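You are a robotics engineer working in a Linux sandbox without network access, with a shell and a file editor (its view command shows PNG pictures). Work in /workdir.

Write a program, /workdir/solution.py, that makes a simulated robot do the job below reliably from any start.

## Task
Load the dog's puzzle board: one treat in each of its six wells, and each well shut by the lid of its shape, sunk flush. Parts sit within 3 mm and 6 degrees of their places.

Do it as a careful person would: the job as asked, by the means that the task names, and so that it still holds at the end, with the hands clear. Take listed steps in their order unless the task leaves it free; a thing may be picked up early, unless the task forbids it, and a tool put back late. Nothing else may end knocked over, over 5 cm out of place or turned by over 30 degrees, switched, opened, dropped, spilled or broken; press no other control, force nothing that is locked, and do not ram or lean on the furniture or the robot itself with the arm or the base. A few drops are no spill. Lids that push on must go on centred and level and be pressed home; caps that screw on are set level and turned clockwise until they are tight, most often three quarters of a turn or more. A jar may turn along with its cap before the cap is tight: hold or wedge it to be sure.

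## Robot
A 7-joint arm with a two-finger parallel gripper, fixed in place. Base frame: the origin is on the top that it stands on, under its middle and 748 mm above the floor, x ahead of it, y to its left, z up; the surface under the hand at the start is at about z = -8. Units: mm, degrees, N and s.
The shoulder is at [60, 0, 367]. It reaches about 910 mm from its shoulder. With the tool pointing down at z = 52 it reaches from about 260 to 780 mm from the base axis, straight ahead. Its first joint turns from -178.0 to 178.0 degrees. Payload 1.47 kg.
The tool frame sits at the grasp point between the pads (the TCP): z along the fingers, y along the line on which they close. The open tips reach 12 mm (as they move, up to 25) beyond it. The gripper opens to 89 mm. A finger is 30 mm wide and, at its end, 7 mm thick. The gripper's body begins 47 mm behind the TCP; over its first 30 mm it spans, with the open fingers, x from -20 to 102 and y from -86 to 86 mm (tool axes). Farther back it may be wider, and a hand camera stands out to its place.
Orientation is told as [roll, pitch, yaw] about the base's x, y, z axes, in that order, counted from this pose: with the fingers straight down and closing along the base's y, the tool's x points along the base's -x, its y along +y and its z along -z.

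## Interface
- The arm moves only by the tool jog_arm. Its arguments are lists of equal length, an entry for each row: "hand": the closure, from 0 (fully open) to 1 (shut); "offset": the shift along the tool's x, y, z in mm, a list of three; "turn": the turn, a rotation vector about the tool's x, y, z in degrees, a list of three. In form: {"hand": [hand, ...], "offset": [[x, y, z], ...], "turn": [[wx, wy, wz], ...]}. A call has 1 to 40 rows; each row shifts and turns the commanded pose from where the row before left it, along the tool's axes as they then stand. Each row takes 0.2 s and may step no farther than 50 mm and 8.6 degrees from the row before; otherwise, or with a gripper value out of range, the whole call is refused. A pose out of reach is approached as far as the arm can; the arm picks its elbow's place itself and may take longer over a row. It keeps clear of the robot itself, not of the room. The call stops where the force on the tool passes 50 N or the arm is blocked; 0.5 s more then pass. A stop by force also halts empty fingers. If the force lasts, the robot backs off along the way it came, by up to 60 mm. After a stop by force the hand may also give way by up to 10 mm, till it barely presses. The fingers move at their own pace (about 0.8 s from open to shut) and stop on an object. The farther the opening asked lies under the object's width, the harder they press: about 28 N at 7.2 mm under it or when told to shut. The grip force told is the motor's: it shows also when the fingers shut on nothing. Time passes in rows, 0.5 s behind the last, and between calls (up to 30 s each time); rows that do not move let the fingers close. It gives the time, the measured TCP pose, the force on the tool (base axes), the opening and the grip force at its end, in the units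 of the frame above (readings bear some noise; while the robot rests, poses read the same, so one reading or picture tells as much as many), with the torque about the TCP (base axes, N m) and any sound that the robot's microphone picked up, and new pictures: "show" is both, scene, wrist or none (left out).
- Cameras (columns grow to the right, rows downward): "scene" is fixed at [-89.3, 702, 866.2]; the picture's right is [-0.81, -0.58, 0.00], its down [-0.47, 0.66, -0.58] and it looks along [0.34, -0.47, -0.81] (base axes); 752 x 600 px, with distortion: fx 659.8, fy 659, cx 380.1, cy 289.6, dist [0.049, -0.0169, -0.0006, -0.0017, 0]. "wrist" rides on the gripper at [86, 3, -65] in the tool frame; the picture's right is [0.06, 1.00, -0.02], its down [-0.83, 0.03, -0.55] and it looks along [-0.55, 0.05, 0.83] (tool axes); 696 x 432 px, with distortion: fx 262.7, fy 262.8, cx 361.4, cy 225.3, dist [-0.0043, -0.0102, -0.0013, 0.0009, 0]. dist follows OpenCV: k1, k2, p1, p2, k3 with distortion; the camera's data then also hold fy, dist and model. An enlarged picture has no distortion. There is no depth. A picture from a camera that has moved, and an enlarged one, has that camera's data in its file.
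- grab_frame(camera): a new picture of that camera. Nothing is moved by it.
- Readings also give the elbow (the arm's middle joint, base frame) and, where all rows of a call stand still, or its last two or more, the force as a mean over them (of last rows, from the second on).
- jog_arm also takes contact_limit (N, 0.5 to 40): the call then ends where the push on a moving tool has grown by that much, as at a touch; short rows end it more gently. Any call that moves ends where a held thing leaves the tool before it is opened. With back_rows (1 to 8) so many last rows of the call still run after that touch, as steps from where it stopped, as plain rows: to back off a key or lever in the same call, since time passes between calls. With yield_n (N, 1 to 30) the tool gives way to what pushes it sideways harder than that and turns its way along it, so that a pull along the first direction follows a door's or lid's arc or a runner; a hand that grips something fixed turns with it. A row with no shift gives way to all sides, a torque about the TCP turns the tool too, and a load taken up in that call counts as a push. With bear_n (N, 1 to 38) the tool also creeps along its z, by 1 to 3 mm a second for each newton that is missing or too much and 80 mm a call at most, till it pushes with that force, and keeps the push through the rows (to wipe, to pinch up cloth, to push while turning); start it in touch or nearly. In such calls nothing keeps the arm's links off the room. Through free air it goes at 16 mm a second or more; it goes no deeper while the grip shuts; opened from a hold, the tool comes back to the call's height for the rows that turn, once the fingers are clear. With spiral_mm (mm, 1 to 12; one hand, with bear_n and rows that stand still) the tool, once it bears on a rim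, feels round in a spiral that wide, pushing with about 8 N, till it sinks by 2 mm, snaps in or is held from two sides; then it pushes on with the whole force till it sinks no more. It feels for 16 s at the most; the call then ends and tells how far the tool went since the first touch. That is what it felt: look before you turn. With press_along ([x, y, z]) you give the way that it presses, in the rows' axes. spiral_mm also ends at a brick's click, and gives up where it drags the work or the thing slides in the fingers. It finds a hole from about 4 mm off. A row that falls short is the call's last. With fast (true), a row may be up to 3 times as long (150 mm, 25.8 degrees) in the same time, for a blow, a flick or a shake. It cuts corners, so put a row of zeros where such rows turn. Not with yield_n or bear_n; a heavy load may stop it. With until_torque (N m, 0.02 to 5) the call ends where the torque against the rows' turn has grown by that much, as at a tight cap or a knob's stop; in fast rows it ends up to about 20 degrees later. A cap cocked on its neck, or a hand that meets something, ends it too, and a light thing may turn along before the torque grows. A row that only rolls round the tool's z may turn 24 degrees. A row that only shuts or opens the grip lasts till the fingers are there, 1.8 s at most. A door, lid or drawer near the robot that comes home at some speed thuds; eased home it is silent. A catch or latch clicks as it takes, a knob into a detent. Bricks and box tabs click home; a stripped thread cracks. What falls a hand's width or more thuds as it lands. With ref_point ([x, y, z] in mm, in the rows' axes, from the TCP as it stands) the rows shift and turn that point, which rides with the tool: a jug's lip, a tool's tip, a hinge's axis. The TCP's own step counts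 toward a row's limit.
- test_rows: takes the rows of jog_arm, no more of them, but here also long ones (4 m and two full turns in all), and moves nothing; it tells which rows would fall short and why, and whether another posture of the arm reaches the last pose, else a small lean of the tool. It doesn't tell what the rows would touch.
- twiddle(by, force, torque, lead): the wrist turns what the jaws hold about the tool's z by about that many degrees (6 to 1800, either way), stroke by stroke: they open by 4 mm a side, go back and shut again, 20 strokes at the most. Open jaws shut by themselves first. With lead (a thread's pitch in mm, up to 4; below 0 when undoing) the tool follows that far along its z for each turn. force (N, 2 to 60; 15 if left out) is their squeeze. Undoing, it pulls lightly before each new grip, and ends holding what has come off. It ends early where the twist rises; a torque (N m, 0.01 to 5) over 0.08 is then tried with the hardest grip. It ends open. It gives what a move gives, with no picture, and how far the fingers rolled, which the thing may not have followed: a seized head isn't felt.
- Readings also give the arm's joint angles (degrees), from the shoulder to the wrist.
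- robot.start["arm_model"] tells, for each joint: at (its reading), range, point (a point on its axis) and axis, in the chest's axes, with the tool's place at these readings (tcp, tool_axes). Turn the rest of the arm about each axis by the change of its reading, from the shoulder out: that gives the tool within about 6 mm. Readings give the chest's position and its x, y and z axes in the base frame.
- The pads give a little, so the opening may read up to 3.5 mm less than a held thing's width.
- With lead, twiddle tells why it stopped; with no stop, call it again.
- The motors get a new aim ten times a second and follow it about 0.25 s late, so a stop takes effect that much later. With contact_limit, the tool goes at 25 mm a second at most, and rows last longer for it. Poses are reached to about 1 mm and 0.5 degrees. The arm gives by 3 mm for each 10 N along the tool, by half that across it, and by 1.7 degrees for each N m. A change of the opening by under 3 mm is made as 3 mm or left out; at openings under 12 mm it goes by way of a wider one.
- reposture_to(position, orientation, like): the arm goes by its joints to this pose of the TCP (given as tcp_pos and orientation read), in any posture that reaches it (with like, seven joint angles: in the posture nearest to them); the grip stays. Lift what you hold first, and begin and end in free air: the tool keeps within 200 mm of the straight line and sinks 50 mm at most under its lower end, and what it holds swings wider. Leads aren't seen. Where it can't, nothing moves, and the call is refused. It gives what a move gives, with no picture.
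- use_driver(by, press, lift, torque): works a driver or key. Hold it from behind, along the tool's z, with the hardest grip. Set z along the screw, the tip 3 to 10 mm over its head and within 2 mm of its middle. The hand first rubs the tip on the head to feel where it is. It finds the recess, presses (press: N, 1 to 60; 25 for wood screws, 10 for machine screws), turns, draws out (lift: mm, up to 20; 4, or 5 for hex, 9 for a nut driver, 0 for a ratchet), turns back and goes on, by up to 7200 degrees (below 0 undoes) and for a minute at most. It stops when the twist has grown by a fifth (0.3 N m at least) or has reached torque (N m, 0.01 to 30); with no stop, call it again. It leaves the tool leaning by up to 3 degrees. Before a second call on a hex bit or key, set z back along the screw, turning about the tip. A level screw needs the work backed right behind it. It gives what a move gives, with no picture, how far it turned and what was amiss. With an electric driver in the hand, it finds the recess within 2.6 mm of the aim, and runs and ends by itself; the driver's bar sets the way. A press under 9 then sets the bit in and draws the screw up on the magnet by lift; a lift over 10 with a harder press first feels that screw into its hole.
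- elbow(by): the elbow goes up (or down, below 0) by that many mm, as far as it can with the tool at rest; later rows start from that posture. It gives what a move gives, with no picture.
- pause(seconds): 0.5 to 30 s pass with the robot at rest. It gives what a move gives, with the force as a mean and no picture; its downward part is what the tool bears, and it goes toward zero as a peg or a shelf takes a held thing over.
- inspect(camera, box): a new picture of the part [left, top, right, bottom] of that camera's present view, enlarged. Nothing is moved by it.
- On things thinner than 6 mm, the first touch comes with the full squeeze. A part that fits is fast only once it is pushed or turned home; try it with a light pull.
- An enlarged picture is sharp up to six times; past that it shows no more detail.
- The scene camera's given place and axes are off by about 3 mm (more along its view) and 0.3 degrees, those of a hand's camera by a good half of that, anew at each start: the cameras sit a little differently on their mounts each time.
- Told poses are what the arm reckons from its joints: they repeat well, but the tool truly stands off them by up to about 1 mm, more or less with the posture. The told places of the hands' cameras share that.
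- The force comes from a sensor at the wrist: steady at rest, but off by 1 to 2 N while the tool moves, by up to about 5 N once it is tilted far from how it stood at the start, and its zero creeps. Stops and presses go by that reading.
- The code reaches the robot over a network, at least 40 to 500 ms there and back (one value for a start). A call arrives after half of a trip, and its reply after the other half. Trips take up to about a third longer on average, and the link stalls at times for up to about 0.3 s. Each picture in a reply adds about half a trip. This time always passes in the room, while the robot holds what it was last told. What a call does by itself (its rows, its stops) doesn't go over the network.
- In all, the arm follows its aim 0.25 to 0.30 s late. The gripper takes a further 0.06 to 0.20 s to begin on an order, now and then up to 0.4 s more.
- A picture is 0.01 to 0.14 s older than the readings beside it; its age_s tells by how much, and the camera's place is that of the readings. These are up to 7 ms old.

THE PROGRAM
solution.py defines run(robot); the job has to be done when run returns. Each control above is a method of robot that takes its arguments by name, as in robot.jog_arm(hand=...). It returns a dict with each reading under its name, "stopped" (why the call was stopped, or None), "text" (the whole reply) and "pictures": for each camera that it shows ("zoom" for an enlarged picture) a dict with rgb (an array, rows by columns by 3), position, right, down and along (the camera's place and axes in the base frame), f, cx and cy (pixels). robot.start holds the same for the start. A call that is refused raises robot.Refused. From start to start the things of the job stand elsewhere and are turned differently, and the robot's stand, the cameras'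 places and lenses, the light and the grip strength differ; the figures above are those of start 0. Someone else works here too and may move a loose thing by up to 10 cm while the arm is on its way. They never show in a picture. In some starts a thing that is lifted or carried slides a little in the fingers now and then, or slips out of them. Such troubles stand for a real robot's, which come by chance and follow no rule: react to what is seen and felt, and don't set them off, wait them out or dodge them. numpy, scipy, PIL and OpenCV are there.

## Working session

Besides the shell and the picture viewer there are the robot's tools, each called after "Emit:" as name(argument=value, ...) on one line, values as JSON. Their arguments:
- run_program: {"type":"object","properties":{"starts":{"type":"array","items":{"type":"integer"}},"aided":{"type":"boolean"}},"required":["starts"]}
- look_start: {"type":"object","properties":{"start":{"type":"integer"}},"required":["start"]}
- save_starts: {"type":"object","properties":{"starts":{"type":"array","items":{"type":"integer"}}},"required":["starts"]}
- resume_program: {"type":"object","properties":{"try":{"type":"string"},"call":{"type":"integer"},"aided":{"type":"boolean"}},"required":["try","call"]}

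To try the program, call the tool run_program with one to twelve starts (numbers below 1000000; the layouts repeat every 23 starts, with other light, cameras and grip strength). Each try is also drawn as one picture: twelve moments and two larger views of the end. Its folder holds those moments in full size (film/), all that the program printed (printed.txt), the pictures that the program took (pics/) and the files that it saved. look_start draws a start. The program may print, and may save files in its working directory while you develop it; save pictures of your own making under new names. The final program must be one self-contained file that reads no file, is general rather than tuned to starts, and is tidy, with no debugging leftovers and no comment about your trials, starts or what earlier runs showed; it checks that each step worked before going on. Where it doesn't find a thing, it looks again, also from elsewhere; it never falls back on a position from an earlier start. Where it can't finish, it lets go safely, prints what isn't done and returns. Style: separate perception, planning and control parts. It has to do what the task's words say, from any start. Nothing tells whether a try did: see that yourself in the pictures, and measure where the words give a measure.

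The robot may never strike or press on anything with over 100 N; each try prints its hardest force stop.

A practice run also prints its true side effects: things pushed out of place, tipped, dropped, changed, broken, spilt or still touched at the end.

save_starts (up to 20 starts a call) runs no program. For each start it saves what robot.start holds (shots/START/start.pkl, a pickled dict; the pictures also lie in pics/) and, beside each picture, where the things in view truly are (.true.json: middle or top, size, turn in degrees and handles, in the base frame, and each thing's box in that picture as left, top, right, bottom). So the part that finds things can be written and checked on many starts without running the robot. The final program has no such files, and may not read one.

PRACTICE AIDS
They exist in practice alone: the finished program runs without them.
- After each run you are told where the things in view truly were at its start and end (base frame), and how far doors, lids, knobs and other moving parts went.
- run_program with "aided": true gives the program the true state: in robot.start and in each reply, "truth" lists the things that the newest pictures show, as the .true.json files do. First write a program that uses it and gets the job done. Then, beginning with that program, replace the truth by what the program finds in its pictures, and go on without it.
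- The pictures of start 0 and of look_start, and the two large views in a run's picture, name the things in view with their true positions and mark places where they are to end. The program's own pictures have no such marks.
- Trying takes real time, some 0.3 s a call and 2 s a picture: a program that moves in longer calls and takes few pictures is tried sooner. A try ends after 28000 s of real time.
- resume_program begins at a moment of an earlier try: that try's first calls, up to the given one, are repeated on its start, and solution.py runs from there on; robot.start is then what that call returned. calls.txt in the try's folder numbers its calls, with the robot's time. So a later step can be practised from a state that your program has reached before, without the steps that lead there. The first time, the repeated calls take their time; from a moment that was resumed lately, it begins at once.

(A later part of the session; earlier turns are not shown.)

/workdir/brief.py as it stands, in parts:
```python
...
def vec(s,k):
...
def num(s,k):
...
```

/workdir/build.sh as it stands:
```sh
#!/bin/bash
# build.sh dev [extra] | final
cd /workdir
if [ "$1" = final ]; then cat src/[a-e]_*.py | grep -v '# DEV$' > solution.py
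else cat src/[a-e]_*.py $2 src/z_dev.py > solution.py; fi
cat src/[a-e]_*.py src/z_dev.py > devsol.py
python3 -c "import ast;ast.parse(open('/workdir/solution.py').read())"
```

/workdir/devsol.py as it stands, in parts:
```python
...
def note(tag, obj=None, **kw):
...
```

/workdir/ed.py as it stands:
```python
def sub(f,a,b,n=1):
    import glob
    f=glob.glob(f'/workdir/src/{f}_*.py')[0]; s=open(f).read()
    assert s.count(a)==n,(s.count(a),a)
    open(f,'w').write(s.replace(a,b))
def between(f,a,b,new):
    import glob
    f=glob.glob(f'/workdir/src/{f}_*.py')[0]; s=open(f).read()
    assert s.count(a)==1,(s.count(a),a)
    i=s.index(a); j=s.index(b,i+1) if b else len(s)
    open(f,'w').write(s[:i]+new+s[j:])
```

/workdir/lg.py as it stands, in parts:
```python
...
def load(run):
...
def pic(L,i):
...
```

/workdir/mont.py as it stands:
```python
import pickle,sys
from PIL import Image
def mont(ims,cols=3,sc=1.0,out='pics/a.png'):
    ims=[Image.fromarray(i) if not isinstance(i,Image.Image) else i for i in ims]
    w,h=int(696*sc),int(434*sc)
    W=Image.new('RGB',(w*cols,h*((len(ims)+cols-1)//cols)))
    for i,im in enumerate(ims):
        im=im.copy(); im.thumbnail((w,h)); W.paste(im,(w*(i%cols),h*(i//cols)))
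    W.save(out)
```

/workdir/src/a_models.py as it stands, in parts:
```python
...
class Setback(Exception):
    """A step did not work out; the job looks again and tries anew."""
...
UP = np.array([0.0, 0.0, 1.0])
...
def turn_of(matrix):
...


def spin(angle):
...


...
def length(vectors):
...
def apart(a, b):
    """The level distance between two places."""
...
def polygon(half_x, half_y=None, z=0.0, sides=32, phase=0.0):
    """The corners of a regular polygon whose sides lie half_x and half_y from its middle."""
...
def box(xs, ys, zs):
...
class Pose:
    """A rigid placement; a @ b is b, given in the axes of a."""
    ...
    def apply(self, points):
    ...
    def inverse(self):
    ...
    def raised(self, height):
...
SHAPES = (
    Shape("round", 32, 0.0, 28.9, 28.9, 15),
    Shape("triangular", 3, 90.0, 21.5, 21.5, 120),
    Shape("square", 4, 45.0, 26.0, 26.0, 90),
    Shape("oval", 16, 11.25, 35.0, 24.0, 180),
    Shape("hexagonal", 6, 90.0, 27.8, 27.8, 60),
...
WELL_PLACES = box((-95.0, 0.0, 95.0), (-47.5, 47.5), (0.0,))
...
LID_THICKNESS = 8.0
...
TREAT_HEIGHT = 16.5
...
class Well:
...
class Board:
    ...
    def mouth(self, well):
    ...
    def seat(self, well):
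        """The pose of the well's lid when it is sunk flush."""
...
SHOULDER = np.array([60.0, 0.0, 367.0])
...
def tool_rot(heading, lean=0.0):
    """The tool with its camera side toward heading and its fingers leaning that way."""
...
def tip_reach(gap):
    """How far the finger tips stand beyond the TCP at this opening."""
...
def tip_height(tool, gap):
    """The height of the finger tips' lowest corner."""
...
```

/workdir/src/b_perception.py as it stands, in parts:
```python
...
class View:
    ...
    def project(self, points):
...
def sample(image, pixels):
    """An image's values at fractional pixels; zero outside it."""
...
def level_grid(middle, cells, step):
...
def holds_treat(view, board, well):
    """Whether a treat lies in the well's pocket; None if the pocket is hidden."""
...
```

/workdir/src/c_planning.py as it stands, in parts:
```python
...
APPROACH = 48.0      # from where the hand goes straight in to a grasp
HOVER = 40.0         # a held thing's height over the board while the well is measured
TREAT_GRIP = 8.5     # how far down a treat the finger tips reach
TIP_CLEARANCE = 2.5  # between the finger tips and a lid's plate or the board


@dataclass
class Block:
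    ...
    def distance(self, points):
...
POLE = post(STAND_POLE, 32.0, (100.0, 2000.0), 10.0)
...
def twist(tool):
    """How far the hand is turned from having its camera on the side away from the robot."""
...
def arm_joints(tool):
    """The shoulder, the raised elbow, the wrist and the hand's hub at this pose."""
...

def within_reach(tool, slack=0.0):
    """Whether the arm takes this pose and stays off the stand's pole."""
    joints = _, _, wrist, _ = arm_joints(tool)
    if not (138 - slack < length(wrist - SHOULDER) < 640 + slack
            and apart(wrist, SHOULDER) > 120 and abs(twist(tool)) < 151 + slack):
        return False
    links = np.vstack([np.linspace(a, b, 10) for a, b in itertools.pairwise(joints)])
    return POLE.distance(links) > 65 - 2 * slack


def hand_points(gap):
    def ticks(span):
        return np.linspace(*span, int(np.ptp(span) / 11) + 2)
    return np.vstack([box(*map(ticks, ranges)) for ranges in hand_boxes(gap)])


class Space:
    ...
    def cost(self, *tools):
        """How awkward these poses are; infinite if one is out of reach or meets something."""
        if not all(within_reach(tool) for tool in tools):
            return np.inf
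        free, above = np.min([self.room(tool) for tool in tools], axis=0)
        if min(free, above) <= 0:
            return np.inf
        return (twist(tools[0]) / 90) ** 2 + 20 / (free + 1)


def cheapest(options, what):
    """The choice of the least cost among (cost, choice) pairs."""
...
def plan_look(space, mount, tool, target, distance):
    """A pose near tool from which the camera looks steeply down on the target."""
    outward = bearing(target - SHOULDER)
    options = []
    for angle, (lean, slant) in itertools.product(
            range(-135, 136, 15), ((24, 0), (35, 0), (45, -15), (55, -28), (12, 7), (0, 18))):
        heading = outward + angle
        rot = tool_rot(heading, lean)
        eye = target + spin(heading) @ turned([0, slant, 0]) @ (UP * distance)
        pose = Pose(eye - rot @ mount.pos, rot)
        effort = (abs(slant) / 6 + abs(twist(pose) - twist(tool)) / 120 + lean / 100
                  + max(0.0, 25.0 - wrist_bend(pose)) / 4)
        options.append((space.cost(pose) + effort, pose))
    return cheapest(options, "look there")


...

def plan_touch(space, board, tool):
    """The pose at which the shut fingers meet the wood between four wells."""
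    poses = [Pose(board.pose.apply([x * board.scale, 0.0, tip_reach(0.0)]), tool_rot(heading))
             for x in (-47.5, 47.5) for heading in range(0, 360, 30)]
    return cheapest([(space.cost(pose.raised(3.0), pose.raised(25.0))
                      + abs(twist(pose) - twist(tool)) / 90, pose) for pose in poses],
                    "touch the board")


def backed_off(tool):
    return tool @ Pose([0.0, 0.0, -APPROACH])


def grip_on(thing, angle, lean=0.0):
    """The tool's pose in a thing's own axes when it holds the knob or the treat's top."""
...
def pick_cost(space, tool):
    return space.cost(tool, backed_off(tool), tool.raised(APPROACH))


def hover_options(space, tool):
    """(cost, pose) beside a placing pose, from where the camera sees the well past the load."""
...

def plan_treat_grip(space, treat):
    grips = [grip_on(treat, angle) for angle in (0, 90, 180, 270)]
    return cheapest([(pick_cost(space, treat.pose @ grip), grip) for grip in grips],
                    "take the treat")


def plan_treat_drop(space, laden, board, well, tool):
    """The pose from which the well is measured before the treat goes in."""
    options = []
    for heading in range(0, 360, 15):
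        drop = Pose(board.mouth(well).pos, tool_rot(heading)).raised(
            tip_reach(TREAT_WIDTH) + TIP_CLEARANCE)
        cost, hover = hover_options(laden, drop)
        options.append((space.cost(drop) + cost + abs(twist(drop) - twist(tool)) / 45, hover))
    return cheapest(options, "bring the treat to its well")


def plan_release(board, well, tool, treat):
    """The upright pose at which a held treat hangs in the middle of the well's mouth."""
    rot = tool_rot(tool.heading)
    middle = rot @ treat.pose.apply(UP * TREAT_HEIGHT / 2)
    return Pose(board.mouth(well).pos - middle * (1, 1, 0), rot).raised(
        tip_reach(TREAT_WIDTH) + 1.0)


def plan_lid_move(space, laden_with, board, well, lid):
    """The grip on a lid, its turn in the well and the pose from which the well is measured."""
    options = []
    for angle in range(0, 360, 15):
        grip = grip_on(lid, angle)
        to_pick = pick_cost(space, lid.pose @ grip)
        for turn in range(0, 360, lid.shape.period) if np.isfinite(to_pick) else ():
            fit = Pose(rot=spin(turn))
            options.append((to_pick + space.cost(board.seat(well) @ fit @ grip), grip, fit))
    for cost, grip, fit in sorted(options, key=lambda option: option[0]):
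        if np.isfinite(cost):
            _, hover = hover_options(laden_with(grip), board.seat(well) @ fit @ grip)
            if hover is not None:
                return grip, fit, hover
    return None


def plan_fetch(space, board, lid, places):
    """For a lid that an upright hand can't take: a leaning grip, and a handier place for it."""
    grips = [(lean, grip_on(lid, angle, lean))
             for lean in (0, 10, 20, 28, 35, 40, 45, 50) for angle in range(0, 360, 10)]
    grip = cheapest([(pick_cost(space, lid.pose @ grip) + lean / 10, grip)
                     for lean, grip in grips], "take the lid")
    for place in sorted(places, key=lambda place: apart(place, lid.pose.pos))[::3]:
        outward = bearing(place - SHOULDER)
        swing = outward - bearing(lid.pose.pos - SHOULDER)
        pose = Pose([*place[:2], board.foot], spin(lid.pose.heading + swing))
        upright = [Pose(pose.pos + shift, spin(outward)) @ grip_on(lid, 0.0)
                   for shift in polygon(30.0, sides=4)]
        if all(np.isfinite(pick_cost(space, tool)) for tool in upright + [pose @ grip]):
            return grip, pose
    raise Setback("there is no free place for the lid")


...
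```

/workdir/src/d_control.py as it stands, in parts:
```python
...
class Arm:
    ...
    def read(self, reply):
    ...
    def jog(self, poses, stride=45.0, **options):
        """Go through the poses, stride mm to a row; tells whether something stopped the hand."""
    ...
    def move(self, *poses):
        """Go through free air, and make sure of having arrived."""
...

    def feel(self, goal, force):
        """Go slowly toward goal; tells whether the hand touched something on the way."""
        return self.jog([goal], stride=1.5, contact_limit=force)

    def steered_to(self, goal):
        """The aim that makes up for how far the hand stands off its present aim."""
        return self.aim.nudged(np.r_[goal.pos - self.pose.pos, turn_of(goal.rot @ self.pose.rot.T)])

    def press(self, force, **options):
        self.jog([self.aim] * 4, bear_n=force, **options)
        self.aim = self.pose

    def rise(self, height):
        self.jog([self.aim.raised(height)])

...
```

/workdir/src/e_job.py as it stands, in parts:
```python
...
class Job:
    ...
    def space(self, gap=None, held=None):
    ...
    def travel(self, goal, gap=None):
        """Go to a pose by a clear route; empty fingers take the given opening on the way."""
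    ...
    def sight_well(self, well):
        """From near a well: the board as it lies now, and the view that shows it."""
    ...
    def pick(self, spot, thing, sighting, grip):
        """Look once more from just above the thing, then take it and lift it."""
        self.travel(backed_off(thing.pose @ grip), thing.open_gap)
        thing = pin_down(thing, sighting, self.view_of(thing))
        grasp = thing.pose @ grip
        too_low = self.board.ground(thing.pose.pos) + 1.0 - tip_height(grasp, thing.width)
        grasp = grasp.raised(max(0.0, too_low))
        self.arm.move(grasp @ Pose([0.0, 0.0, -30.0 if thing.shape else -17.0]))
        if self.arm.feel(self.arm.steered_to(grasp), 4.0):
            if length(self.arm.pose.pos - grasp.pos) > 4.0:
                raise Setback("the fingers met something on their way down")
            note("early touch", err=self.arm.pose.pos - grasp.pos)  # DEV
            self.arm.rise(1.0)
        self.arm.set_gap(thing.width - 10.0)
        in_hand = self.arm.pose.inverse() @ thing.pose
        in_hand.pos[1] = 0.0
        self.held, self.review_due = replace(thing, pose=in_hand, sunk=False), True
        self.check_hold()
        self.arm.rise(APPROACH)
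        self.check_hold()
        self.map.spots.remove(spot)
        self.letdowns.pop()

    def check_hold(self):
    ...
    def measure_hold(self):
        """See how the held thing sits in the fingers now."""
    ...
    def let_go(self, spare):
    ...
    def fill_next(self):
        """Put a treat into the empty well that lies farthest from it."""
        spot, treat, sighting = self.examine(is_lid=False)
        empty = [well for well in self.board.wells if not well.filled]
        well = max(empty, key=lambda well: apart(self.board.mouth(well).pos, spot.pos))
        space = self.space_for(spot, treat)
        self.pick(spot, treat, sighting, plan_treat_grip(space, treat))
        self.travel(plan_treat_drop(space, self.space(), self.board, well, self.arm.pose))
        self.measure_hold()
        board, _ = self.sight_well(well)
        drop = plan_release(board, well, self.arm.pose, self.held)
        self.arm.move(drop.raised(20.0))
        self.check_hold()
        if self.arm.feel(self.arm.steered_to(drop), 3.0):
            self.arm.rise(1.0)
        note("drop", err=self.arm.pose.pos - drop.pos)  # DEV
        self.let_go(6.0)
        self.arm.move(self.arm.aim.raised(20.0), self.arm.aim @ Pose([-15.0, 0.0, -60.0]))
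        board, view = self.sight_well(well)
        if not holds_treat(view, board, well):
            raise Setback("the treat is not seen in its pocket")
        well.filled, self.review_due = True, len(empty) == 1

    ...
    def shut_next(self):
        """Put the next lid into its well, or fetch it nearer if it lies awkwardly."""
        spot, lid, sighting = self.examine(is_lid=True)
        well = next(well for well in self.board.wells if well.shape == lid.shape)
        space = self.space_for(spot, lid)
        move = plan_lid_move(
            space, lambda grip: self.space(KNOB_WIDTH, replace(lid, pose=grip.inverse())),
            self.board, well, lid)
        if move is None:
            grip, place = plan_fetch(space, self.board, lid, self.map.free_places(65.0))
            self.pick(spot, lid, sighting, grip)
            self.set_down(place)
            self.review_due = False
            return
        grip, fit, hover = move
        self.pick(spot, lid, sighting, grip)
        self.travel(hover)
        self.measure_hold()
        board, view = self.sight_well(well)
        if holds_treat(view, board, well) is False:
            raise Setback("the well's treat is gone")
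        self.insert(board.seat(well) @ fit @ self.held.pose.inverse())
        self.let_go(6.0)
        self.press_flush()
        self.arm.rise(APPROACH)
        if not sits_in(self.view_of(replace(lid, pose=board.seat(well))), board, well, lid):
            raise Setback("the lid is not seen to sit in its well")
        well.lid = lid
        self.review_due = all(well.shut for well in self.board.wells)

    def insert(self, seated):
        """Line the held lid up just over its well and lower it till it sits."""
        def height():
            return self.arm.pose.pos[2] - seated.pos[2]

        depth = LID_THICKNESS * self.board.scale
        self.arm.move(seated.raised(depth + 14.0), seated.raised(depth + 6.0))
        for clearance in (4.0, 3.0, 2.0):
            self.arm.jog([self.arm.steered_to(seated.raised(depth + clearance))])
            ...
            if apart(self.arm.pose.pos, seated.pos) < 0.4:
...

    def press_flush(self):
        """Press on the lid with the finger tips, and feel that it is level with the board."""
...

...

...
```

```bash
cd /workdir && python3 - <<'E'
from ed import *
sub('c','''TIP_CLEARANCE = 2.5  # between the finger tips and a lid's plate or the board
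''','''TIP_CLEARANCE = 2.5  # between the finger tips and a lid's plate
INWARD_LEANS = (0, -10, -20)  # near the robot they keep the arm from folding up tight
''')
between('c','def within_reach','def hand_points','''def arm_span(tool):
    """How far the wrist is from the shoulder."""
    return length(arm_joints(tool)[2] - SHOULDER)


def within_reach(tool, slack=0.0):
    """Whether the arm takes this pose and stays off the stand's pole."""
    joints = arm_joints(tool)
    if not (160 - slack < arm_span(tool) < 640 + slack
            and apart(joints[2], SHOULDER) > 120 and abs(twist(tool)) < 151 + slack):
        return False
    links = np.vstack([np.linspace(a, b, 10) for a, b in itertools.pairwise(joints)])
    return POLE.distance(links) > 65 - 2 * slack


''')
sub('c','''        return (twist(tools[0]) / 90) ** 2 + 20 / (free + 1)
''','''        cramp, lean = max(0.0, 210.0 - arm_span(tools[0])), 180.0 - tools[0].tilt
        return (twist(tools[0]) / 90) ** 2 + (cramp / 15) ** 2 + lean / 10 + 20 / (free + 1)
''')
sub('c','''        effort = (abs(slant) / 6 + abs(twist(pose) - twist(tool)) / 120 + lean / 100
''','''        effort = (abs(slant) / 6 + abs(twist(pose) - twist(tool)) / 120 - lean / 11
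''')
between('c','def plan_touch','def backed_off','''def plan_touch(space, board, tool):
    """The pose at which the shut fingers meet the wood between the wells."""
    places = box((-47.5, 47.5), (-80.0, 0.0, 80.0), (0.0,)) * board.scale
    poses = [Pose(place, tool_rot(heading)).raised(tip_reach(0.0))
             for place in board.pose.apply(places) for heading in range(0, 360, 30)]
    return cheapest([(space.cost(pose.raised(3.0), pose.raised(25.0))
                      + abs(twist(pose) - twist(tool)) / 90 + abs(arm_span(pose) - 400) / 50, pose)
                     for pose in poses], "touch the board")


''')
between('c','def plan_treat_grip','def plan_fetch','''def plan_treat_grip(space, treat):
    grips = [grip_on(treat, angle, lean) for angle in (0, 90, 180, 270) for lean in (0, -6, -12)]
    return cheapest([(pick_cost(space, treat.pose @ grip), grip) for grip in grips],
                    "take the treat")


def plan_release(board, well, rot, treat):
    """The pose at which a held treat hangs in the middle of the well's mouth."""
    tool = Pose(board.mouth(well).pos - rot @ treat.pose.apply(UP * TREAT_HEIGHT / 2), rot)
    return tool.raised(board.top + 1.0 - tip_height(tool, treat.width))


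def plan_treat_drop(space, laden, board, well, tool, treat):
    """The pose from which the well is measured before the held treat goes in."""
    options = []
    for heading, lean in itertools.product(range(0, 360, 15), INWARD_LEANS):
        drop = plan_release(board, well, tool_rot(heading, lean), treat).raised(2.0)
        cost, hover = hover_options(laden, drop)
        options.append((space.cost(drop) + cost + abs(twist(drop) - twist(tool)) / 45, hover))
    return cheapest(options, "bring the treat to its well")


def plan_lid_move(space, laden_with, board, well, lid):
    """The grip on a lid, its turn in the well and the pose from which the well is measured."""
    options = []
    for angle, lean in itertools.product(range(0, 360, 15), INWARD_LEANS):
        grip = grip_on(lid, angle, lean)
        to_pick = pick_cost(space, lid.pose @ grip)
        for turn in range(0, 360, lid.shape.period) if np.isfinite(to_pick) else ():
            fit = Pose(rot=spin(turn))
            options.append((to_pick + space.cost(board.seat(well) @ fit @ grip), grip, fit))
    for cost, grip, fit in sorted(options, key=lambda option: option[0]):
        if np.isfinite(cost):
            _, hover = hover_options(laden_with(grip), board.seat(well) @ fit @ grip)
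            if hover is not None:
                return grip, fit, hover
    return None


''')
E
grep -n "lean / 1" src/c_planning.py; python3 - <<'E'
from lg import *
L=load('6_0')
for i in (215,216,217,218): print(L[i][0],{k:(np.round(v,2).tolist() if k!='hand' else len(v)) for k,v in L[i][1].items()},L[i][2]['tcp_pos'],L[i][2]['stopped'],L[i][2]['ft_force'])
L=load('8_1')
for i in (242,244): print(L[i][0],{k:(np.round(v,2).tolist() if k!='hand' else len(v)) for k,v in L[i][1].items()},L[i][2]['tcp_pos'],L[i][2]['stopped'],L[i][2]['ft_force'])
import re,glob,pickle
for f in sorted(glob.glob('runs/008*/log.pkl')):
    L=pickle.load(open(f,'rb'))
    print([(round(apart(r['tcp_pos'],SHOULDER)),kw.get('contact_limit'),re.findall(r'[\d.]+ N',r['stopped']),r['ft_force'][2]) for n,kw,r in L if n=='jog_arm' and r['stopped']])
E
```

```text
129:        return (twist(tools[0]) / 90) ** 2 + (cramp / 15) ** 2 + lean / 10 + 20 / (free + 1)
182:        effort = (abs(slant) / 6 + abs(twist(pose) - twist(tool)) / 120 - lean / 11
304:    grip = cheapest([(pick_cost(space, lid.pose @ grip) + lean / 10, grip)
jog_arm {'hand': 1, 'offset': [[-0.64, 0.62, 1.46]], 'turn': [[-0.04, -0.12, -0.01]]} [339.2, 97.3, 64.1] None [0.2, 0.0, -0.3]
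jog_arm {'hand': 1, 'offset': [[-0.03, 0.01, 12.46]], 'turn': [[0.0, 0.0, 0.0]], 'contact_limit': 8.0} [339.2, 97.0, 57.6] stopped in row 1: the force on the tool changed by as much as was asked; the commanded pose now lies on the row's line, as far along as the tool got [-0.6, -1.3, -0.8]
jog_arm {'hand': 4, 'offset': [[0.0, 0.0, 0.0], [0.0, 0.0, 0.0], [0.0, 0.0, 0.0], [0.0, 0.0, 0.0]], 'turn': [[0.0, 0.0, 0.0], [0.0, 0.0, 0.0], [0.0, 0.0, 0.0], [0.0, 0.0, 0.0]], 'bear_n': 15.0, 'spiral_mm': 3.0} [338.0, 97.9, 51.3] stopped in row 4: the force on the tool passed its limit at 50 N (the readings are from after the stop); the commanded pose is now the measured one [0.9, -0.9, 0.1]
jog_arm {'hand': 1, 'offset': [[0.0, 0.0, 0.0]], 'turn': [[0.0, 0.0, 0.0]]} [338.0, 97.9, 51.2] None [0.0, -0.1, 0.0]
jog_arm {'hand': 10, 'offset': [[-0.01, -0.01, 1.39], [-0.01, -0.01, 1.39], [-0.01, -0.01, 1.39], [-0.01, -0.01, 1.39], [-0.01, -0.01, 1.39], [-0.01, -0.01, 1.39], [-0.01, -0.01, 1.39], [-0.01, -0.01, 1.39], [-0.01, -0.01, 1.39], [-0.01, -0.01, 1.39]], 'turn': [[0.0, 0.0, 0.0], [0.0, 0.0, 0.0], [0.0, 0.0, 0.0], [0.0, 0.0, 0.0], [0.0, 0.0, 0.0], [0.0, 0.0, 0.0], [0.0, 0.0, 0.0], [0.0, 0.0, 0.0], [0.0, 0.0, 0.0], [0.0, 0.0, 0.0]], 'contact_limit': 8.0} [260.2, -55.6, 61.2] stopped in row 10: the force on the tool passed its limit at 100 N (the readings are from after the stop); the commanded pose is now the measured one [-0.7, 0.1, 0.1]
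jog_arm {'hand': 4, 'offset': [[-0.01, -0.0, 1.17], [-0.01, -0.0, 1.17], [-0.01, -0.0, 1.17], [-0.01, -0.0, 1.17]], 'turn': [[0.0, 0.0, 0.0], [0.0, 0.0, 0.0], [0.0, 0.0, 0.0], [0.0, 0.0, 0.0]], 'contact_limit': 8.0} [262.7, -56.1, 60.0] stopped in row 3: the force on the tool changed by as much as was asked; the commanded pose now lies on the row's line, as far along as the tool got [0.3, -0.1, 8.2]
[(282, 3.0, [], 0.9), (275, 8.0, [], 2.6), (275, 8.0, [], 0.7), (439, 8.0, [], 0.5), (400, 8.0, [], -0.9), (400, 10.0, [], 0.1), (400, 8.0, [], 0.8), (351, 8.0, [], 1.1), (208, 8.0, ['100 N'], 0.1), (210, 8.0, [], 8.2), (654, 3.0, [], 0.4), (304, 8.0, [], 0.1), (303, 8.0, [], 1.5)]
[(320, 3.0, [], -0.1), (247, 8.0, [], 0.4), (249, 10.0, [], -0.3), (249, 8.0, [], 2.4), (319, 8.0, [], 0.4), (319, 8.0, [], 0.9), (643, 3.0, [], 0.4), (454, 8.0, [], 1.6), (399, 8.0, [], 0.9), (383, 8.0, [], 0.3), (384, 8.0, [], 0.0), (666, 3.0, [], 0.3), (328, 8.0, [], 0.2), (327, 8.0, [], 1.3)]
[(487, 3.0, [], 0.5), (422, 8.0, [], 0.3), (396, 8.0, [], 1.1), (339, 8.0, [], 1.1), (661, 3.0, [], 0.8), (657, 3.0, [], 0.8), (546, 8.0, [], 0.6)]
[(398, 3.0, [], 0.4), (262, 8.0, [], 2.7), (262, 8.0, [], 1.2), (627, 3.0, [], 0.2), (356, 8.0, [], 0.0), (554, 3.0, [], 0.1), (403, 8.0, [], 1.1), (467, 8.0, [], 0.6), (466, 8.0, [], 0.7), (528, 3.0, [], 0.0), (401, 8.0, [], 0.4), (401, 8.0, [], 0.3), (662, 3.0, [], 1.1), (323, 8.0, [], 0.7)]
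```

```bash
cd /workdir && python3 - <<'E'
from ed import *
sub('c','''        cramp, lean = max(0.0, 210.0 - arm_span(tools[0])), 180.0 - tools[0].tilt
        return (twist(tools[0]) / 90) ** 2 + (cramp / 15) ** 2 + lean / 10 + 20 / (free + 1)
''','''        cramp = max(0.0, 210.0 - arm_span(tools[0]))
        return (twist(tools[0]) / 90) ** 2 + (cramp / 15) ** 2 + 20 / (free + 1)
''')
sub('c',' - lean / 11',' + lean / 100')
sub('c','''    return space.cost(tool, backed_off(tool), tool.raised(APPROACH))
''','''    return space.cost(tool, backed_off(tool), tool.raised(APPROACH)) + (180.0 - tool.tilt) / 10
''')
sub('c','''        options.append((space.cost(drop) + cost + abs(twist(drop) - twist(tool)) / 45, hover))
''','''        effort = abs(twist(drop) - twist(tool)) / 45 + abs(lean) / 10
        options.append((space.cost(drop) + cost + effort, hover))
''')
between('c','    grips = [(lean, grip_on(lid, angle, lean))','    for place in sorted(places, key=lambda place: apart','''    grips = [grip_on(lid, angle, lean)
             for lean in (-20, 0, 10, 20, 28, 35, 40, 45, 50) for angle in range(0, 360, 10)]
    grip = cheapest([(pick_cost(space, lid.pose @ grip), grip) for grip in grips], "take the lid")
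''')
sub('c','''        upright = [Pose(pose.pos + shift, spin(outward)) @ grip_on(lid, 0.0)
                   for shift in polygon(30.0, sides=4)]
        if all(np.isfinite(pick_cost(space, tool)) for tool in upright + [pose @ grip]):
''','''        regrips = [Pose(pose.pos + shift, spin(outward)) @ grip_on(lid, 0.0, lean)
                   for shift in polygon(15.0, sides=4) for lean in INWARD_LEANS]
        if all(np.isfinite(pick_cost(space, tool)) for tool in regrips + [pose @ grip]):
''')
sub('c',"For a lid that an upright hand can't take: a leaning grip, and a handier place for it.","For a lid that can't go straight to its well: some grip on it, and a handier place.")
between('d','    def feel(self','    def steered_to','''    def feel(self, goal, force, stride=0.8):
        """Go slowly toward goal; tells whether the hand touched something on the way."""
        return self.jog([goal], stride, contact_limit=force)

''')
between('d','    def press(self','    def rise','''    def line_up(self, goal):
        """Go the last few mm down to a pose, correcting the aim till the hand is right over it."""
        for height in (2.0, 1.0, 0.0):
            self.jog([self.steered_to(goal.raised(height))])
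            note("line up", err=self.pose.pos - goal.pos, turn=turn_of(self.pose.rot @ goal.rot.T))  # DEV
            if apart(self.pose.pos, goal.pos) < 0.4:
                break

''')
sub('e','if self.arm.feel(self.arm.steered_to(grasp), 4.0):','if self.arm.feel(self.arm.steered_to(grasp), 4.0, stride=1.2):')
sub('e','''        self.check_hold()
        self.arm.feel(tool.raised(-8.0), 3.0)
''','''        self.check_hold()
        if not self.arm.feel(tool.raised(10.0), 3.0, stride=1.5):
            self.arm.feel(tool.raised(-8.0), 3.0)
''')
between('e','        self.travel(plan_treat_drop(','        board, view = self.sight_well(well)\n        if not holds','''        hover = plan_treat_drop(space, self.space(), self.board, well, self.arm.pose, self.held)
        self.travel(hover)
        self.measure_hold()
        board, _ = self.sight_well(well)
        drop = plan_release(board, well, hover.rot, self.held)
        self.arm.move(drop.raised(20.0))
        self.check_hold()
        if self.arm.feel(self.arm.steered_to(drop), 3.0, stride=1.2):
            self.arm.rise(1.0)
        note("drop", err=self.arm.pose.pos - drop.pos, lean=180 - drop.tilt)  # DEV
        self.let_go(6.0)
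        self.arm.move(self.arm.aim.raised(25.0), hover)
''')
between('e','''        self.travel(hover)
        self.measure_hold()
        board, view = self.sight_well(well)
        if holds_treat(view, board, well) is False''','        self.let_go(6.0)\n        self.press_flush()','''        board = self.seat_lid(well, fit, hover)
''')
between('e','    def insert(self, seated):','    def press_flush','''    def seat_lid(self, well, fit, hover):
        """Get the held lid into its well; if it meets the rim, measure anew, then feel about."""
        for shift in (np.zeros(3), np.zeros(3), *polygon(1.3, sides=5)):
            self.travel(hover)
            self.measure_hold()
            board, view = self.sight_well(well)
            if holds_treat(view, board, well) is False:
                raise Setback("the well's treat is gone")
            if self.insert(board.seat(well) @ Pose(shift) @ fit @ self.held.pose.inverse()):
                return board
            self.arm.rise(HOVER)
        raise Setback("the lid does not go into its well")

    def insert(self, seated):
        """Lower the held lid from just over its well; tells whether it went all the way in."""
        def height():
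            return self.arm.pose.pos[2] - seated.pos[2]

        depth = LID_THICKNESS * self.board.scale
        self.arm.move(seated.raised(depth + 14.0), seated.raised(depth + 7.0))
        self.arm.line_up(seated.raised(depth + 3.0))
        self.check_hold()
        for force, overshoot in ((8.0, -0.5), (10.0, -0.5), (20.0, 6.0), (35.0, 11.0)):
            if force > 10.0 and height() > depth - 2.5:
                break
            self.arm.feel(self.arm.aim.raised(-height() - overshoot), force)
            note("lowered", err=self.arm.pose.pos - seated.pos, force=force, lean=180 - seated.tilt)  # DEV
            if height() < 1.5:
                return True
        return False

''')
E
./build.sh dev; sed -n '/def shut_next/,/def seat_lid/p' src/e_job.py
```

```text
    def shut_next(self):
        """Put the next lid into its well, or fetch it nearer if it lies awkwardly."""
        spot, lid, sighting = self.examine(is_lid=True)
        well = next(well for well in self.board.wells if well.shape == lid.shape)
        space = self.space_for(spot, lid)
        move = plan_lid_move(
            space, lambda grip: self.space(KNOB_WIDTH, replace(lid, pose=grip.inverse())),
            self.board, well, lid)
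        if move is None:
            grip, place = plan_fetch(space, self.board, lid, self.map.free_places(65.0))
            self.pick(spot, lid, sighting, grip)
            self.set_down(place)
            self.review_due = False
            return
        grip, fit, hover = move
        self.pick(spot, lid, sighting, grip)
        board = self.seat_lid(well, fit, hover)
        self.let_go(6.0)
        self.press_flush()
        self.arm.rise(APPROACH)
        if not sits_in(self.view_of(replace(lid, pose=board.seat(well))), board, well, lid):
            raise Setback("the lid is not seen to sit in its well")
        well.lid = lid
        self.review_due = all(well.shut for well in self.board.wells)

    def seat_lid(self, well, fit, hover):
```

Emit:
run_program(starts=[1,4,5,10,11], aided=true)

```text
start 1: the program ran to its end; ended at 553 s after 278 calls; force stops 0; side effects: none; picture: runs/009_start1/film.png
truly, at the start (base frame, mm): dog puzzle board middle [371.0, -93.0, 15.0], turned 135.0 degrees; dog treat middle [147.0, -305.0, 7.0], turned -134.0 degrees; round lid middle [633.0, -90.0, 13.0], turned -63.0 degrees; dog treat middle [156.0, -345.0, 7.0], turned 73.0 degrees; triangular lid middle [536.0, 170.0, 13.0], turned -35.0 degrees; dog treat middle [94.0, -408.0, 7.0], turned -162.0 degrees; square lid middle [539.0, 13.0, 13.0], turned 48.0 degrees; dog treat middle [220.0, -354.0, 7.0], turned -145.0 degrees; oval lid middle [611.0, 58.0, 13.0], turned 63.0 degrees; dog treat middle [188.0, -368.0, 7.0], turned 135.0 degrees; hexagonal lid middle [848.0, 37.0, 13.0], turned -78.0 degrees; dog treat middle [141.0, -400.0, 7.0], turned 138.0 degrees; pentagonal lid middle [717.0, -223.0, 13.0], turned 135.0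 degrees
truly, at the end (base frame, mm): dog puzzle board middle [371.0, -93.0, 15.0], turned 135.0 degrees; round lid middle [480.0, -130.0, 45.0], turned -62.0 degrees; triangular lid middle [419.0, -61.0, 45.0], turned -106.0 degrees; square lid middle [336.0, 16.0, 45.0], turned 44.0 degrees; oval lid middle [408.0, -202.0, 45.0], turned -45.0 degrees; hexagonal lid middle [336.0, -130.0, 45.0], turned -106.0 degrees; pentagonal lid middle [265.0, -60.0, 45.0], turned -153.0 degrees; treat tray middle [156.0, -368.0, 0.0], turned -129.0 degrees
Done: each of the six wells holds a treat and is shut by its lid.
cpu 28s

start 4: the program ran to its end; ended at 525 s after 280 calls; force stops 0; side effects: none; picture: runs/009_start4/film.png
truly, at the start (base frame, mm): dog puzzle board middle [476.0, -3.0, 10.0], turned 101.0 degrees; dog treat middle [266.0, -148.0, 4.0], turned 172.0 degrees; round lid middle [735.0, 179.0, 8.0], turned -96.0 degrees; dog treat middle [233.0, -166.0, 4.0], turned -63.0 degrees; triangular lid middle [395.0, 343.0, 8.0], turned 59.0 degrees; dog treat middle [199.0, -220.0, 4.0], turned 68.0 degrees; square lid middle [565.0, 252.0, 8.0], turned 23.0 degrees; dog treat middle [294.0, -212.0, 4.0], turned -114.0 degrees; oval lid middle [771.0, 318.0, 8.0], turned -117.0 degrees; dog treat middle [273.0, -249.0, 4.0], turned 39.0 degrees; hexagonal lid middle [606.0, 338.0, 8.0], turned 142.0 degrees; dog treat middle [225.0, -246.0, 4.0], turned 127.0 degrees; pentagonal lid middle [659.0, 211.0, 8.0], turned -158.0 degrees; treat tray middle [258.0, -205.0, -2.0], turned -150.0 degrees
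truly, at the end (base frame, mm): dog puzzle board middle [476.0, -3.0, 10.0], turned 101.0 degrees; round lid middle [538.0, -81.0, 36.0], turned -115.0 degrees; triangular lid middle [524.0, 15.0, 36.0], turned -19.0 degrees; square lid middle [504.0, 93.0, 36.0], turned 11.0 degrees; oval lid middle [450.0, -98.0, 36.0], turned -79.0 degrees; hexagonal lid middle [433.0, -11.0, 36.0], turned 101.0 degrees; pentagonal lid middle [419.0, 74.0, 36.0], turned -115.0 degrees; treat tray middle [258.0, -205.0, -2.0], turned -150.0 degrees
Done: each of the six wells holds a treat and is shut by its lid.
cpu 29s

start 5: the program ran to its end; ended at 537 s after 309 calls; force stops 0; side effects: none; picture: runs/009_start5/film.png
truly, at the start (base frame, mm): dog puzzle board middle [506.0, -159.0, 10.0], turned -26.0 degrees; dog treat middle [356.0, -411.0, 4.0], turned 111.0 degrees; round lid middle [412.0, 278.0, 8.0], turned -97.0 degrees; dog treat middle [358.0, -450.0, 4.0], turned 165.0 degrees; triangular lid middle [317.0, 39.0, 8.0], turned 48.0 degrees; dog treat middle [348.0, -526.0, 4.0], turned -38.0 degrees; square lid middle [426.0, 130.0, 8.0], turned 23.0 degrees; dog treat middle [410.0, -394.0, 4.0], turned 72.0 degrees; oval lid middle [522.0, 147.0, 8.0], turned 87.0 degrees; dog treat middle [406.0, -456.0, 4.0], turned -78.0 degrees; hexagonal lid middle [270.0, 232.0, 8.0], turned 169.0 degrees; dog treat middle [413.0, -507.0, 4.0], turned -125.0 degrees; pentagonal lid middle [275.0, 312.0, 8.0], turned -144.0 degrees; treat tray middle [379.0, -466.0, -1.0], turned -96.0 degrees
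truly, at the end (base frame, mm): dog puzzle board middle [506.0, -159.0, 10.0], turned -26.0 degrees; dog treat middle [603.0, -156.0, 7.0], turned 150.0 degrees; round lid middle [412.0, 278.0, 8.0], turned -97.0 degrees; dog treat middle [566.0, -238.0, 7.0], turned 179.0 degrees; triangular lid middle [317.0, 39.0, 8.0], turned 48.0 degrees; dog treat middle [450.0, -79.0, 23.0], turned 15.0 degrees; square lid middle [426.0, 130.0, 8.0], turned 23.0 degrees; oval lid middle [522.0, 147.0, 8.0], turned 87.0 degrees; dog treat middle [446.0, -80.0, 54.0], turned -60.0 degrees; hexagonal lid middle [270.0, 232.0, 8.0], turned 169.0 degrees; dog treat middle [450.0, -79.0, 39.0], turned -90.0 degrees; pentagonal lid middle [275.0, 312.0, 8.0], turned -144.0 degrees
Setback: the treat is not seen in its pocket.
Setback: the treat is not seen in its pocket.
Setback: the treat is not seen in its pocket.
Setback: the treat is not seen in its pocket.
Setback: the treat is not seen in its pocket.
Setback: the held thing is hard to make out.
Setback: the treat is not seen in its pocket.
Setback: the spot is no part of the puzzle.
Setback: the spot is no part of the puzzle.
Setback: the spot is no part of the puzzle.
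Setback: the spot is no part of the puzzle.
Setback: the spot is no part of the puzzle.
Setback: the spot is no part of the puzzle.
Setback: no treat is to be seen.
Setback: no treat is to be seen.
Setback: no treat is to be seen.
Setback: no treat is to be seen.
Not done: the pentagonal well lacks its treat and its lid.
Not done: the square well lacks its treat and its lid.
Not done: the hexagonal well lacks its treat and its lid.
Not done: the triangular well lacks its treat and its lid.
Not done: the oval well lacks its treat and its lid.
Not done: the round well lacks its treat and its lid.
Not done: the last look over the board.
cpu 38s

start 10: the program ran to its end; ended at 472 s after 266 calls; force stops 0; side effects: none; picture: runs/009_start10/film.png
truly, at the start (base frame, mm): dog puzzle board middle [305.0, -216.0, 18.0], turned -157.0 degrees; dog treat middle [381.0, 68.0, 11.0], turned 141.0 degrees; round lid middle [562.0, -297.0, 16.0], turned 30.0 degrees; dog treat middle [356.0, 137.0, 11.0], turned 58.0 degrees; triangular lid middle [359.0, -661.0, 16.0], turned -161.0 degrees; dog treat middle [353.0, 191.0, 11.0], turned 61.0 degrees; square lid middle [417.0, -467.0, 16.0], turned -112.0 degrees; dog treat middle [291.0, 73.0, 11.0], turned -70.0 degrees; oval lid middle [224.0, -461.0, 16.0], turned 52.0 degrees; dog treat middle [308.0, 121.0, 11.0], turned -11.0 degrees; hexagonal lid middle [638.0, -527.0, 16.0], turned 151.0 degrees; dog treat middle [294.0, 184.0, 11.0], turned 100.0 degrees; pentagonal lid middle [261.0, -561.0, 16.0], turned -157.0 degrees; treat tray middle [336.0, 122.0, 4.0], turned 93.0 degrees
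truly, at the end (base frame, mm): dog puzzle board middle [305.0, -216.0, 18.0], turned -157.0 degrees; round lid middle [379.0, -131.0, 48.0], turned 36.0 degrees; triangular lid middle [275.0, -167.0, 48.0], turned 83.0 degrees; square lid middle [193.0, -209.0, 48.0], turned -157.0 degrees; oval lid middle [418.0, -223.0, 48.0], turned 23.0 degrees; hexagonal lid middle [325.0, -263.0, 48.0], turned 142.0 degrees; pentagonal lid middle [233.0, -304.0, 48.0], turned -157.0 degrees; treat tray middle [336.0, 122.0, 4.0], turned 93.0 degrees
Done: each of the six wells holds a treat and is shut by its lid.
cpu 26s

start 11: the program ran to its end; ended at 580 s after 327 calls; force stops 0; side effects: none; picture: runs/009_start11/film.png
truly, at the start (base frame, mm): dog puzzle board middle [362.0, 123.0, 18.0], turned 144.0 degrees; dog treat middle [315.0, -114.0, 12.0], turned 120.0 degrees; round lid middle [685.0, 366.0, 16.0], turned -120.0 degrees; dog treat middle [247.0, -180.0, 12.0], turned -5.0 degrees; triangular lid middle [722.0, 180.0, 16.0], turned -56.0 degrees; dog treat middle [224.0, -212.0, 12.0], turned 73.0 degrees; square lid middle [763.0, 294.0, 16.0], turned 67.0 degrees; dog treat middle [345.0, -144.0, 12.0], turned 173.0 degrees; oval lid middle [490.0, 245.0, 16.0], turned -119.0 degrees; dog treat middle [299.0, -182.0, 12.0], turned 39.0 degrees; hexagonal lid middle [542.0, 368.0, 16.0], turned 41.0 degrees; dog treat middle [263.0, -240.0, 12.0], turned 46.0 degrees; pentagonal lid middle [510.0, 505.0, 16.0], turned 1.0 degrees; treat tray middle [286.0, -179.0, 5.0], turned -132.0 degrees
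truly, at the end (base frame, mm): dog puzzle board middle [362.0, 123.0, 18.0], turned 144.0 degrees; dog treat middle [411.0, 30.0, 15.0], turned 162.0 degrees; round lid middle [685.0, 366.0, 16.0], turned -120.0 degrees; dog treat middle [293.0, 217.0, 40.0], turned 105.0 degrees; triangular lid middle [722.0, 180.0, 16.0], turned -56.0 degrees; dog treat middle [314.0, 216.0, 50.0], turned 165.0 degrees; square lid middle [763.0, 294.0, 16.0], turned 67.0 degrees; dog treat middle [410.0, 28.0, 31.0], turned -165.0 degrees; oval lid middle [490.0, 245.0, 16.0], turned -119.0 degrees; dog treat middle [314.0, 221.0, 15.0], turned 121.0 degrees; hexagonal lid middle [542.0, 368.0, 16.0], turned 41.0 degrees; dog treat middle [317.0, 221.0, 31.0], turned 134.0 degrees; pentagonal lid middle [510.0, 505.0, 16.0], turned 1.0 degrees
Setback: the treat is not seen in its pocket.
Setback: the treat is not seen in its pocket.
Setback: the treat is not seen in its pocket.
Setback: the arm did not get where it was sent.
Setback: the treat is not seen in its pocket.
Setback: the treat is not seen in its pocket.
Setback: the treat is not seen in its pocket.
Setback: the treat is not seen in its pocket.
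Setback: no treat is to be seen.
Setback: no treat is to be seen.
Setback: no treat is to be seen.
Setback: no treat is to be seen.
Setback: no treat is to be seen.
Setback: no treat is to be seen.
Setback: no treat is to be seen.
Setback: no treat is to be seen.
Setback: no treat is to be seen.
Not done: the round well lacks its treat and its lid.
Not done: the oval well lacks its treat and its lid.
Not done: the triangular well lacks its treat and its lid.
Not done: the hexagonal well lacks its treat and its lid.
Not done: the square well lacks its treat and its lid.
Not done: the pentagonal well lacks its treat and its lid.
Not done: the last look over the board.
cpu 33s
```

```bash
cd /workdir && grep -E "pocket|Setback" runs/009_start5/notes.txt | head -24;  grep -E "pocket|Setback" runs/009_start11/notes.txt | head -16; python3 - <<'E'
from lg import *
import re
ims=[]
for run in ('9_5','9_11'):
    L=load(run); s=open(f'runs/009_start{run[2:]}/notes.txt').read()
    ids=sorted(set(int(m) for m in re.findall(r'\[(\d+) t=\d+\] pocket',s)))[:2]
    for i in ids: ims.append(cv2.resize(pic(L,i)['rgb'],(640,480)))
mont(ims,2,1)
E
```

```text
[41 t=82] pocket well=oval ruddy=37 foreign=37 ledge=0
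Setback: the treat is not seen in its pocket.
[45 t=86] pocket well=pentagonal ruddy=0 foreign=0 ledge=0
[45 t=86] pocket well=square ruddy=0 foreign=0 ledge=0
[45 t=86] pocket well=hexagonal ruddy=0 foreign=0 ledge=0
[45 t=86] pocket well=triangular ruddy=0 foreign=0 ledge=0
[45 t=86] pocket well=oval ruddy=10 foreign=10 ledge=0
[45 t=86] pocket well=round ruddy=0 foreign=0 ledge=0
[63 t=115] pocket well=oval ruddy=4 foreign=4 ledge=0
Setback: the treat is not seen in its pocket.
[67 t=119] pocket well=pentagonal ruddy=0 foreign=0 ledge=0
[67 t=119] pocket well=square ruddy=0 foreign=0 ledge=0
[67 t=119] pocket well=hexagonal ruddy=0 foreign=0 ledge=0
[67 t=119] pocket well=triangular ruddy=0 foreign=0 ledge=0
[67 t=119] pocket well=oval ruddy=3 foreign=3 ledge=0
[67 t=119] pocket well=round ruddy=0 foreign=0 ledge=0
[85 t=145] pocket well=oval ruddy=5 foreign=5 ledge=0
Setback: the treat is not seen in its pocket.
[89 t=149] pocket well=pentagonal ruddy=0 foreign=0 ledge=0
[89 t=149] pocket well=square ruddy=0 foreign=0 ledge=0
[89 t=149] pocket well=hexagonal ruddy=0 foreign=0 ledge=0
[89 t=149] pocket well=triangular ruddy=0 foreign=0 ledge=0
[89 t=149] pocket well=oval ruddy=0 foreign=0 ledge=0
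[89 t=149] pocket well=round ruddy=0 foreign=0 ledge=0
[41 t=83] pocket well=square ruddy=0 foreign=21 ledge=0
Setback: the treat is not seen in its pocket.
[45 t=88] pocket well=round ruddy=0 foreign=0 ledge=0
[45 t=88] pocket well=oval ruddy=0 foreign=0 ledge=0
[45 t=88] pocket well=triangular ruddy=0 foreign=0 ledge=0
[45 t=88] pocket well=hexagonal ruddy=0 foreign=0 ledge=0
[45 t=88] pocket well=square ruddy=0 foreign=22 ledge=0
[45 t=88] pocket well=pentagonal ruddy=0 foreign=0 ledge=0
[62 t=118] pocket well=square ruddy=0 foreign=32 ledge=0
Setback: the treat is not seen in its pocket.
[67 t=125] pocket well=round ruddy=0 foreign=0 ledge=0
[67 t=125] pocket well=oval ruddy=0 foreign=0 ledge=0
[67 t=125] pocket well=triangular ruddy=0 foreign=0 ledge=0
[67 t=125] pocket well=hexagonal ruddy=0 foreign=0 ledge=0
[67 t=125] pocket well=square ruddy=1 foreign=2 ledge=0
[67 t=125] pocket well=pentagonal ruddy=0 foreign=0 ledge=0
```

View /workdir/pics/a.png

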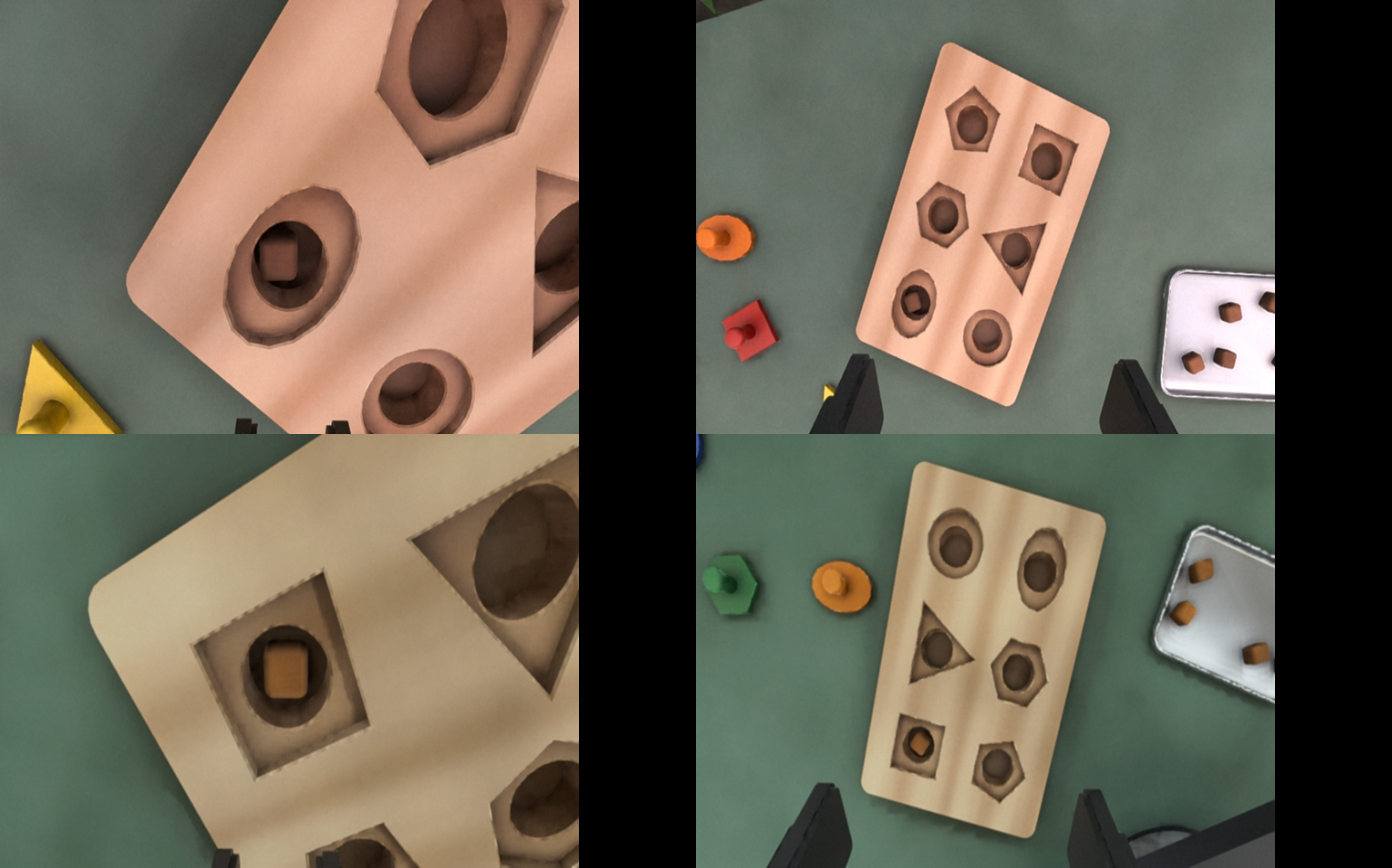

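```bash
cd /workdir && cat > pk.py <<'E'
"""Collect rectified pocket patches from the logs."""
from lg import *
import re,pickle,sys
from brief import vec,num
def boards(run):
    a,_,b=run.partition('_'); wells=None; me=np.zeros(6); out=[]
    for s in open(f'runs/{int(a):03d}_start{b}/notes.txt'):
        m=re.match(r'\[(\d+) t=\d+\] (\w+)',s)
        if not m: continue
        i,tag=int(m.group(1)),m.group(2)
        if tag in('find_board','calibrate'):
            if "wells=[" in s:
                ws=eval(s.split('wells=')[1]); wells=[Well(next(x for x in SHAPES if x.name.startswith(n)),Pose(WELL_PLACES[j],spin(h))) for j,(n,h) in enumerate(ws)]
            B=Board(Pose(vec(s,tag+' '),spin(num(s,' h='))),num(s,' k='),wells)
            if tag=='calibrate': me=vec(s,'mount=')
        if wells: out.append((i,tag,s,B,me))
    return out
if __name__=='__main__':
    D={}
    for run in sys.argv[2:]:
        L=load(run); rec=[]; tc=[]; first=None
        for i,tag,s,B,me in boards(run):
            if tag=='recognise' and 'dog treat' in s:
                v=view(L,i,me); p=vec(s,'treat ')+UP*12
                tc.append(np.median(sample(v.rgb,v.project(p+polygon(3.))),axis=0))
            if tag=='find_board' and first is None:
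                first=i; v=view(L,i,me)
                for w in B.wells: rec.append((i,w.shape.name,'top0',sample(v.rgb,v.project(B.seat(w).apply(level_grid(np.zeros(3),90,.5)*B.scale)))))
            if tag=='pocket':
                w=next(w for w in B.wells if w.shape.name in s); v=view(L,i,me)
                rec.append((i,w.shape.name,'top' if v.camera.pos[2]>280 else 'near',sample(v.rgb,v.project(B.seat(w).apply(level_grid(np.zeros(3),90,.5)*B.scale)))))
        D[run]=(np.array(tc),rec)
    pickle.dump(D,open('pockets.pkl','wb'))
E
sed -i 's/^for f in sorted(glob.glob(f.runs/for f in [] if __name__!="__main__" else sorted(glob.glob(f'"'"'runs/' brief.py
python3 pk.py x 6_0 7_3 8_2 8_7 8_8 9_1 9_4 9_5 9_10 9_11 && python3 - <<'E'
from lg import *
D=pickle.load(open('pockets.pkl','rb'))
col=lambda c:-np.diff(c,axis=-1)/(c.mean(-1,keepdims=True)+10)
g=length(level_grid(np.zeros(3),90,.5)); rows=[]
for run,(tc,rec) in D.items():
    e=[r for r in rec if r[2]=='top0']; n=[r for r in rec if r[2]=='near']; t=[r for r in rec if r[2]=='top']
    wood=np.median(np.vstack([r[3][g>44] for r in e]),axis=0); pk=np.median(np.vstack([r[3][g<16] for r in e]),axis=0)
    inp=np.median(n[0][3][g<4],axis=0)
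    print(run,'treat',np.int32(tc[0]),col(tc[0]),'sd',col(tc[:6]).std(0),'inpocket',np.int32(inp),col(inp),'wood',np.int32(wood),col(wood),'pocket',np.int32(pk),col(pk))
    ims=[r[3][40:141,40:141] for r in e[:4]+n[:5]+t[:6]]; ims+=[ims[0]*0]*(15-len(ims)); rows.append(np.hstack(ims))
cv2.imwrite('pics/a.png',np.uint8(np.vstack(rows))[...,::-1])
E
```

```text
Traceback (most recent call last):
  File "<stdin>", line 8, in <module>
IndexError: list index out of range
```

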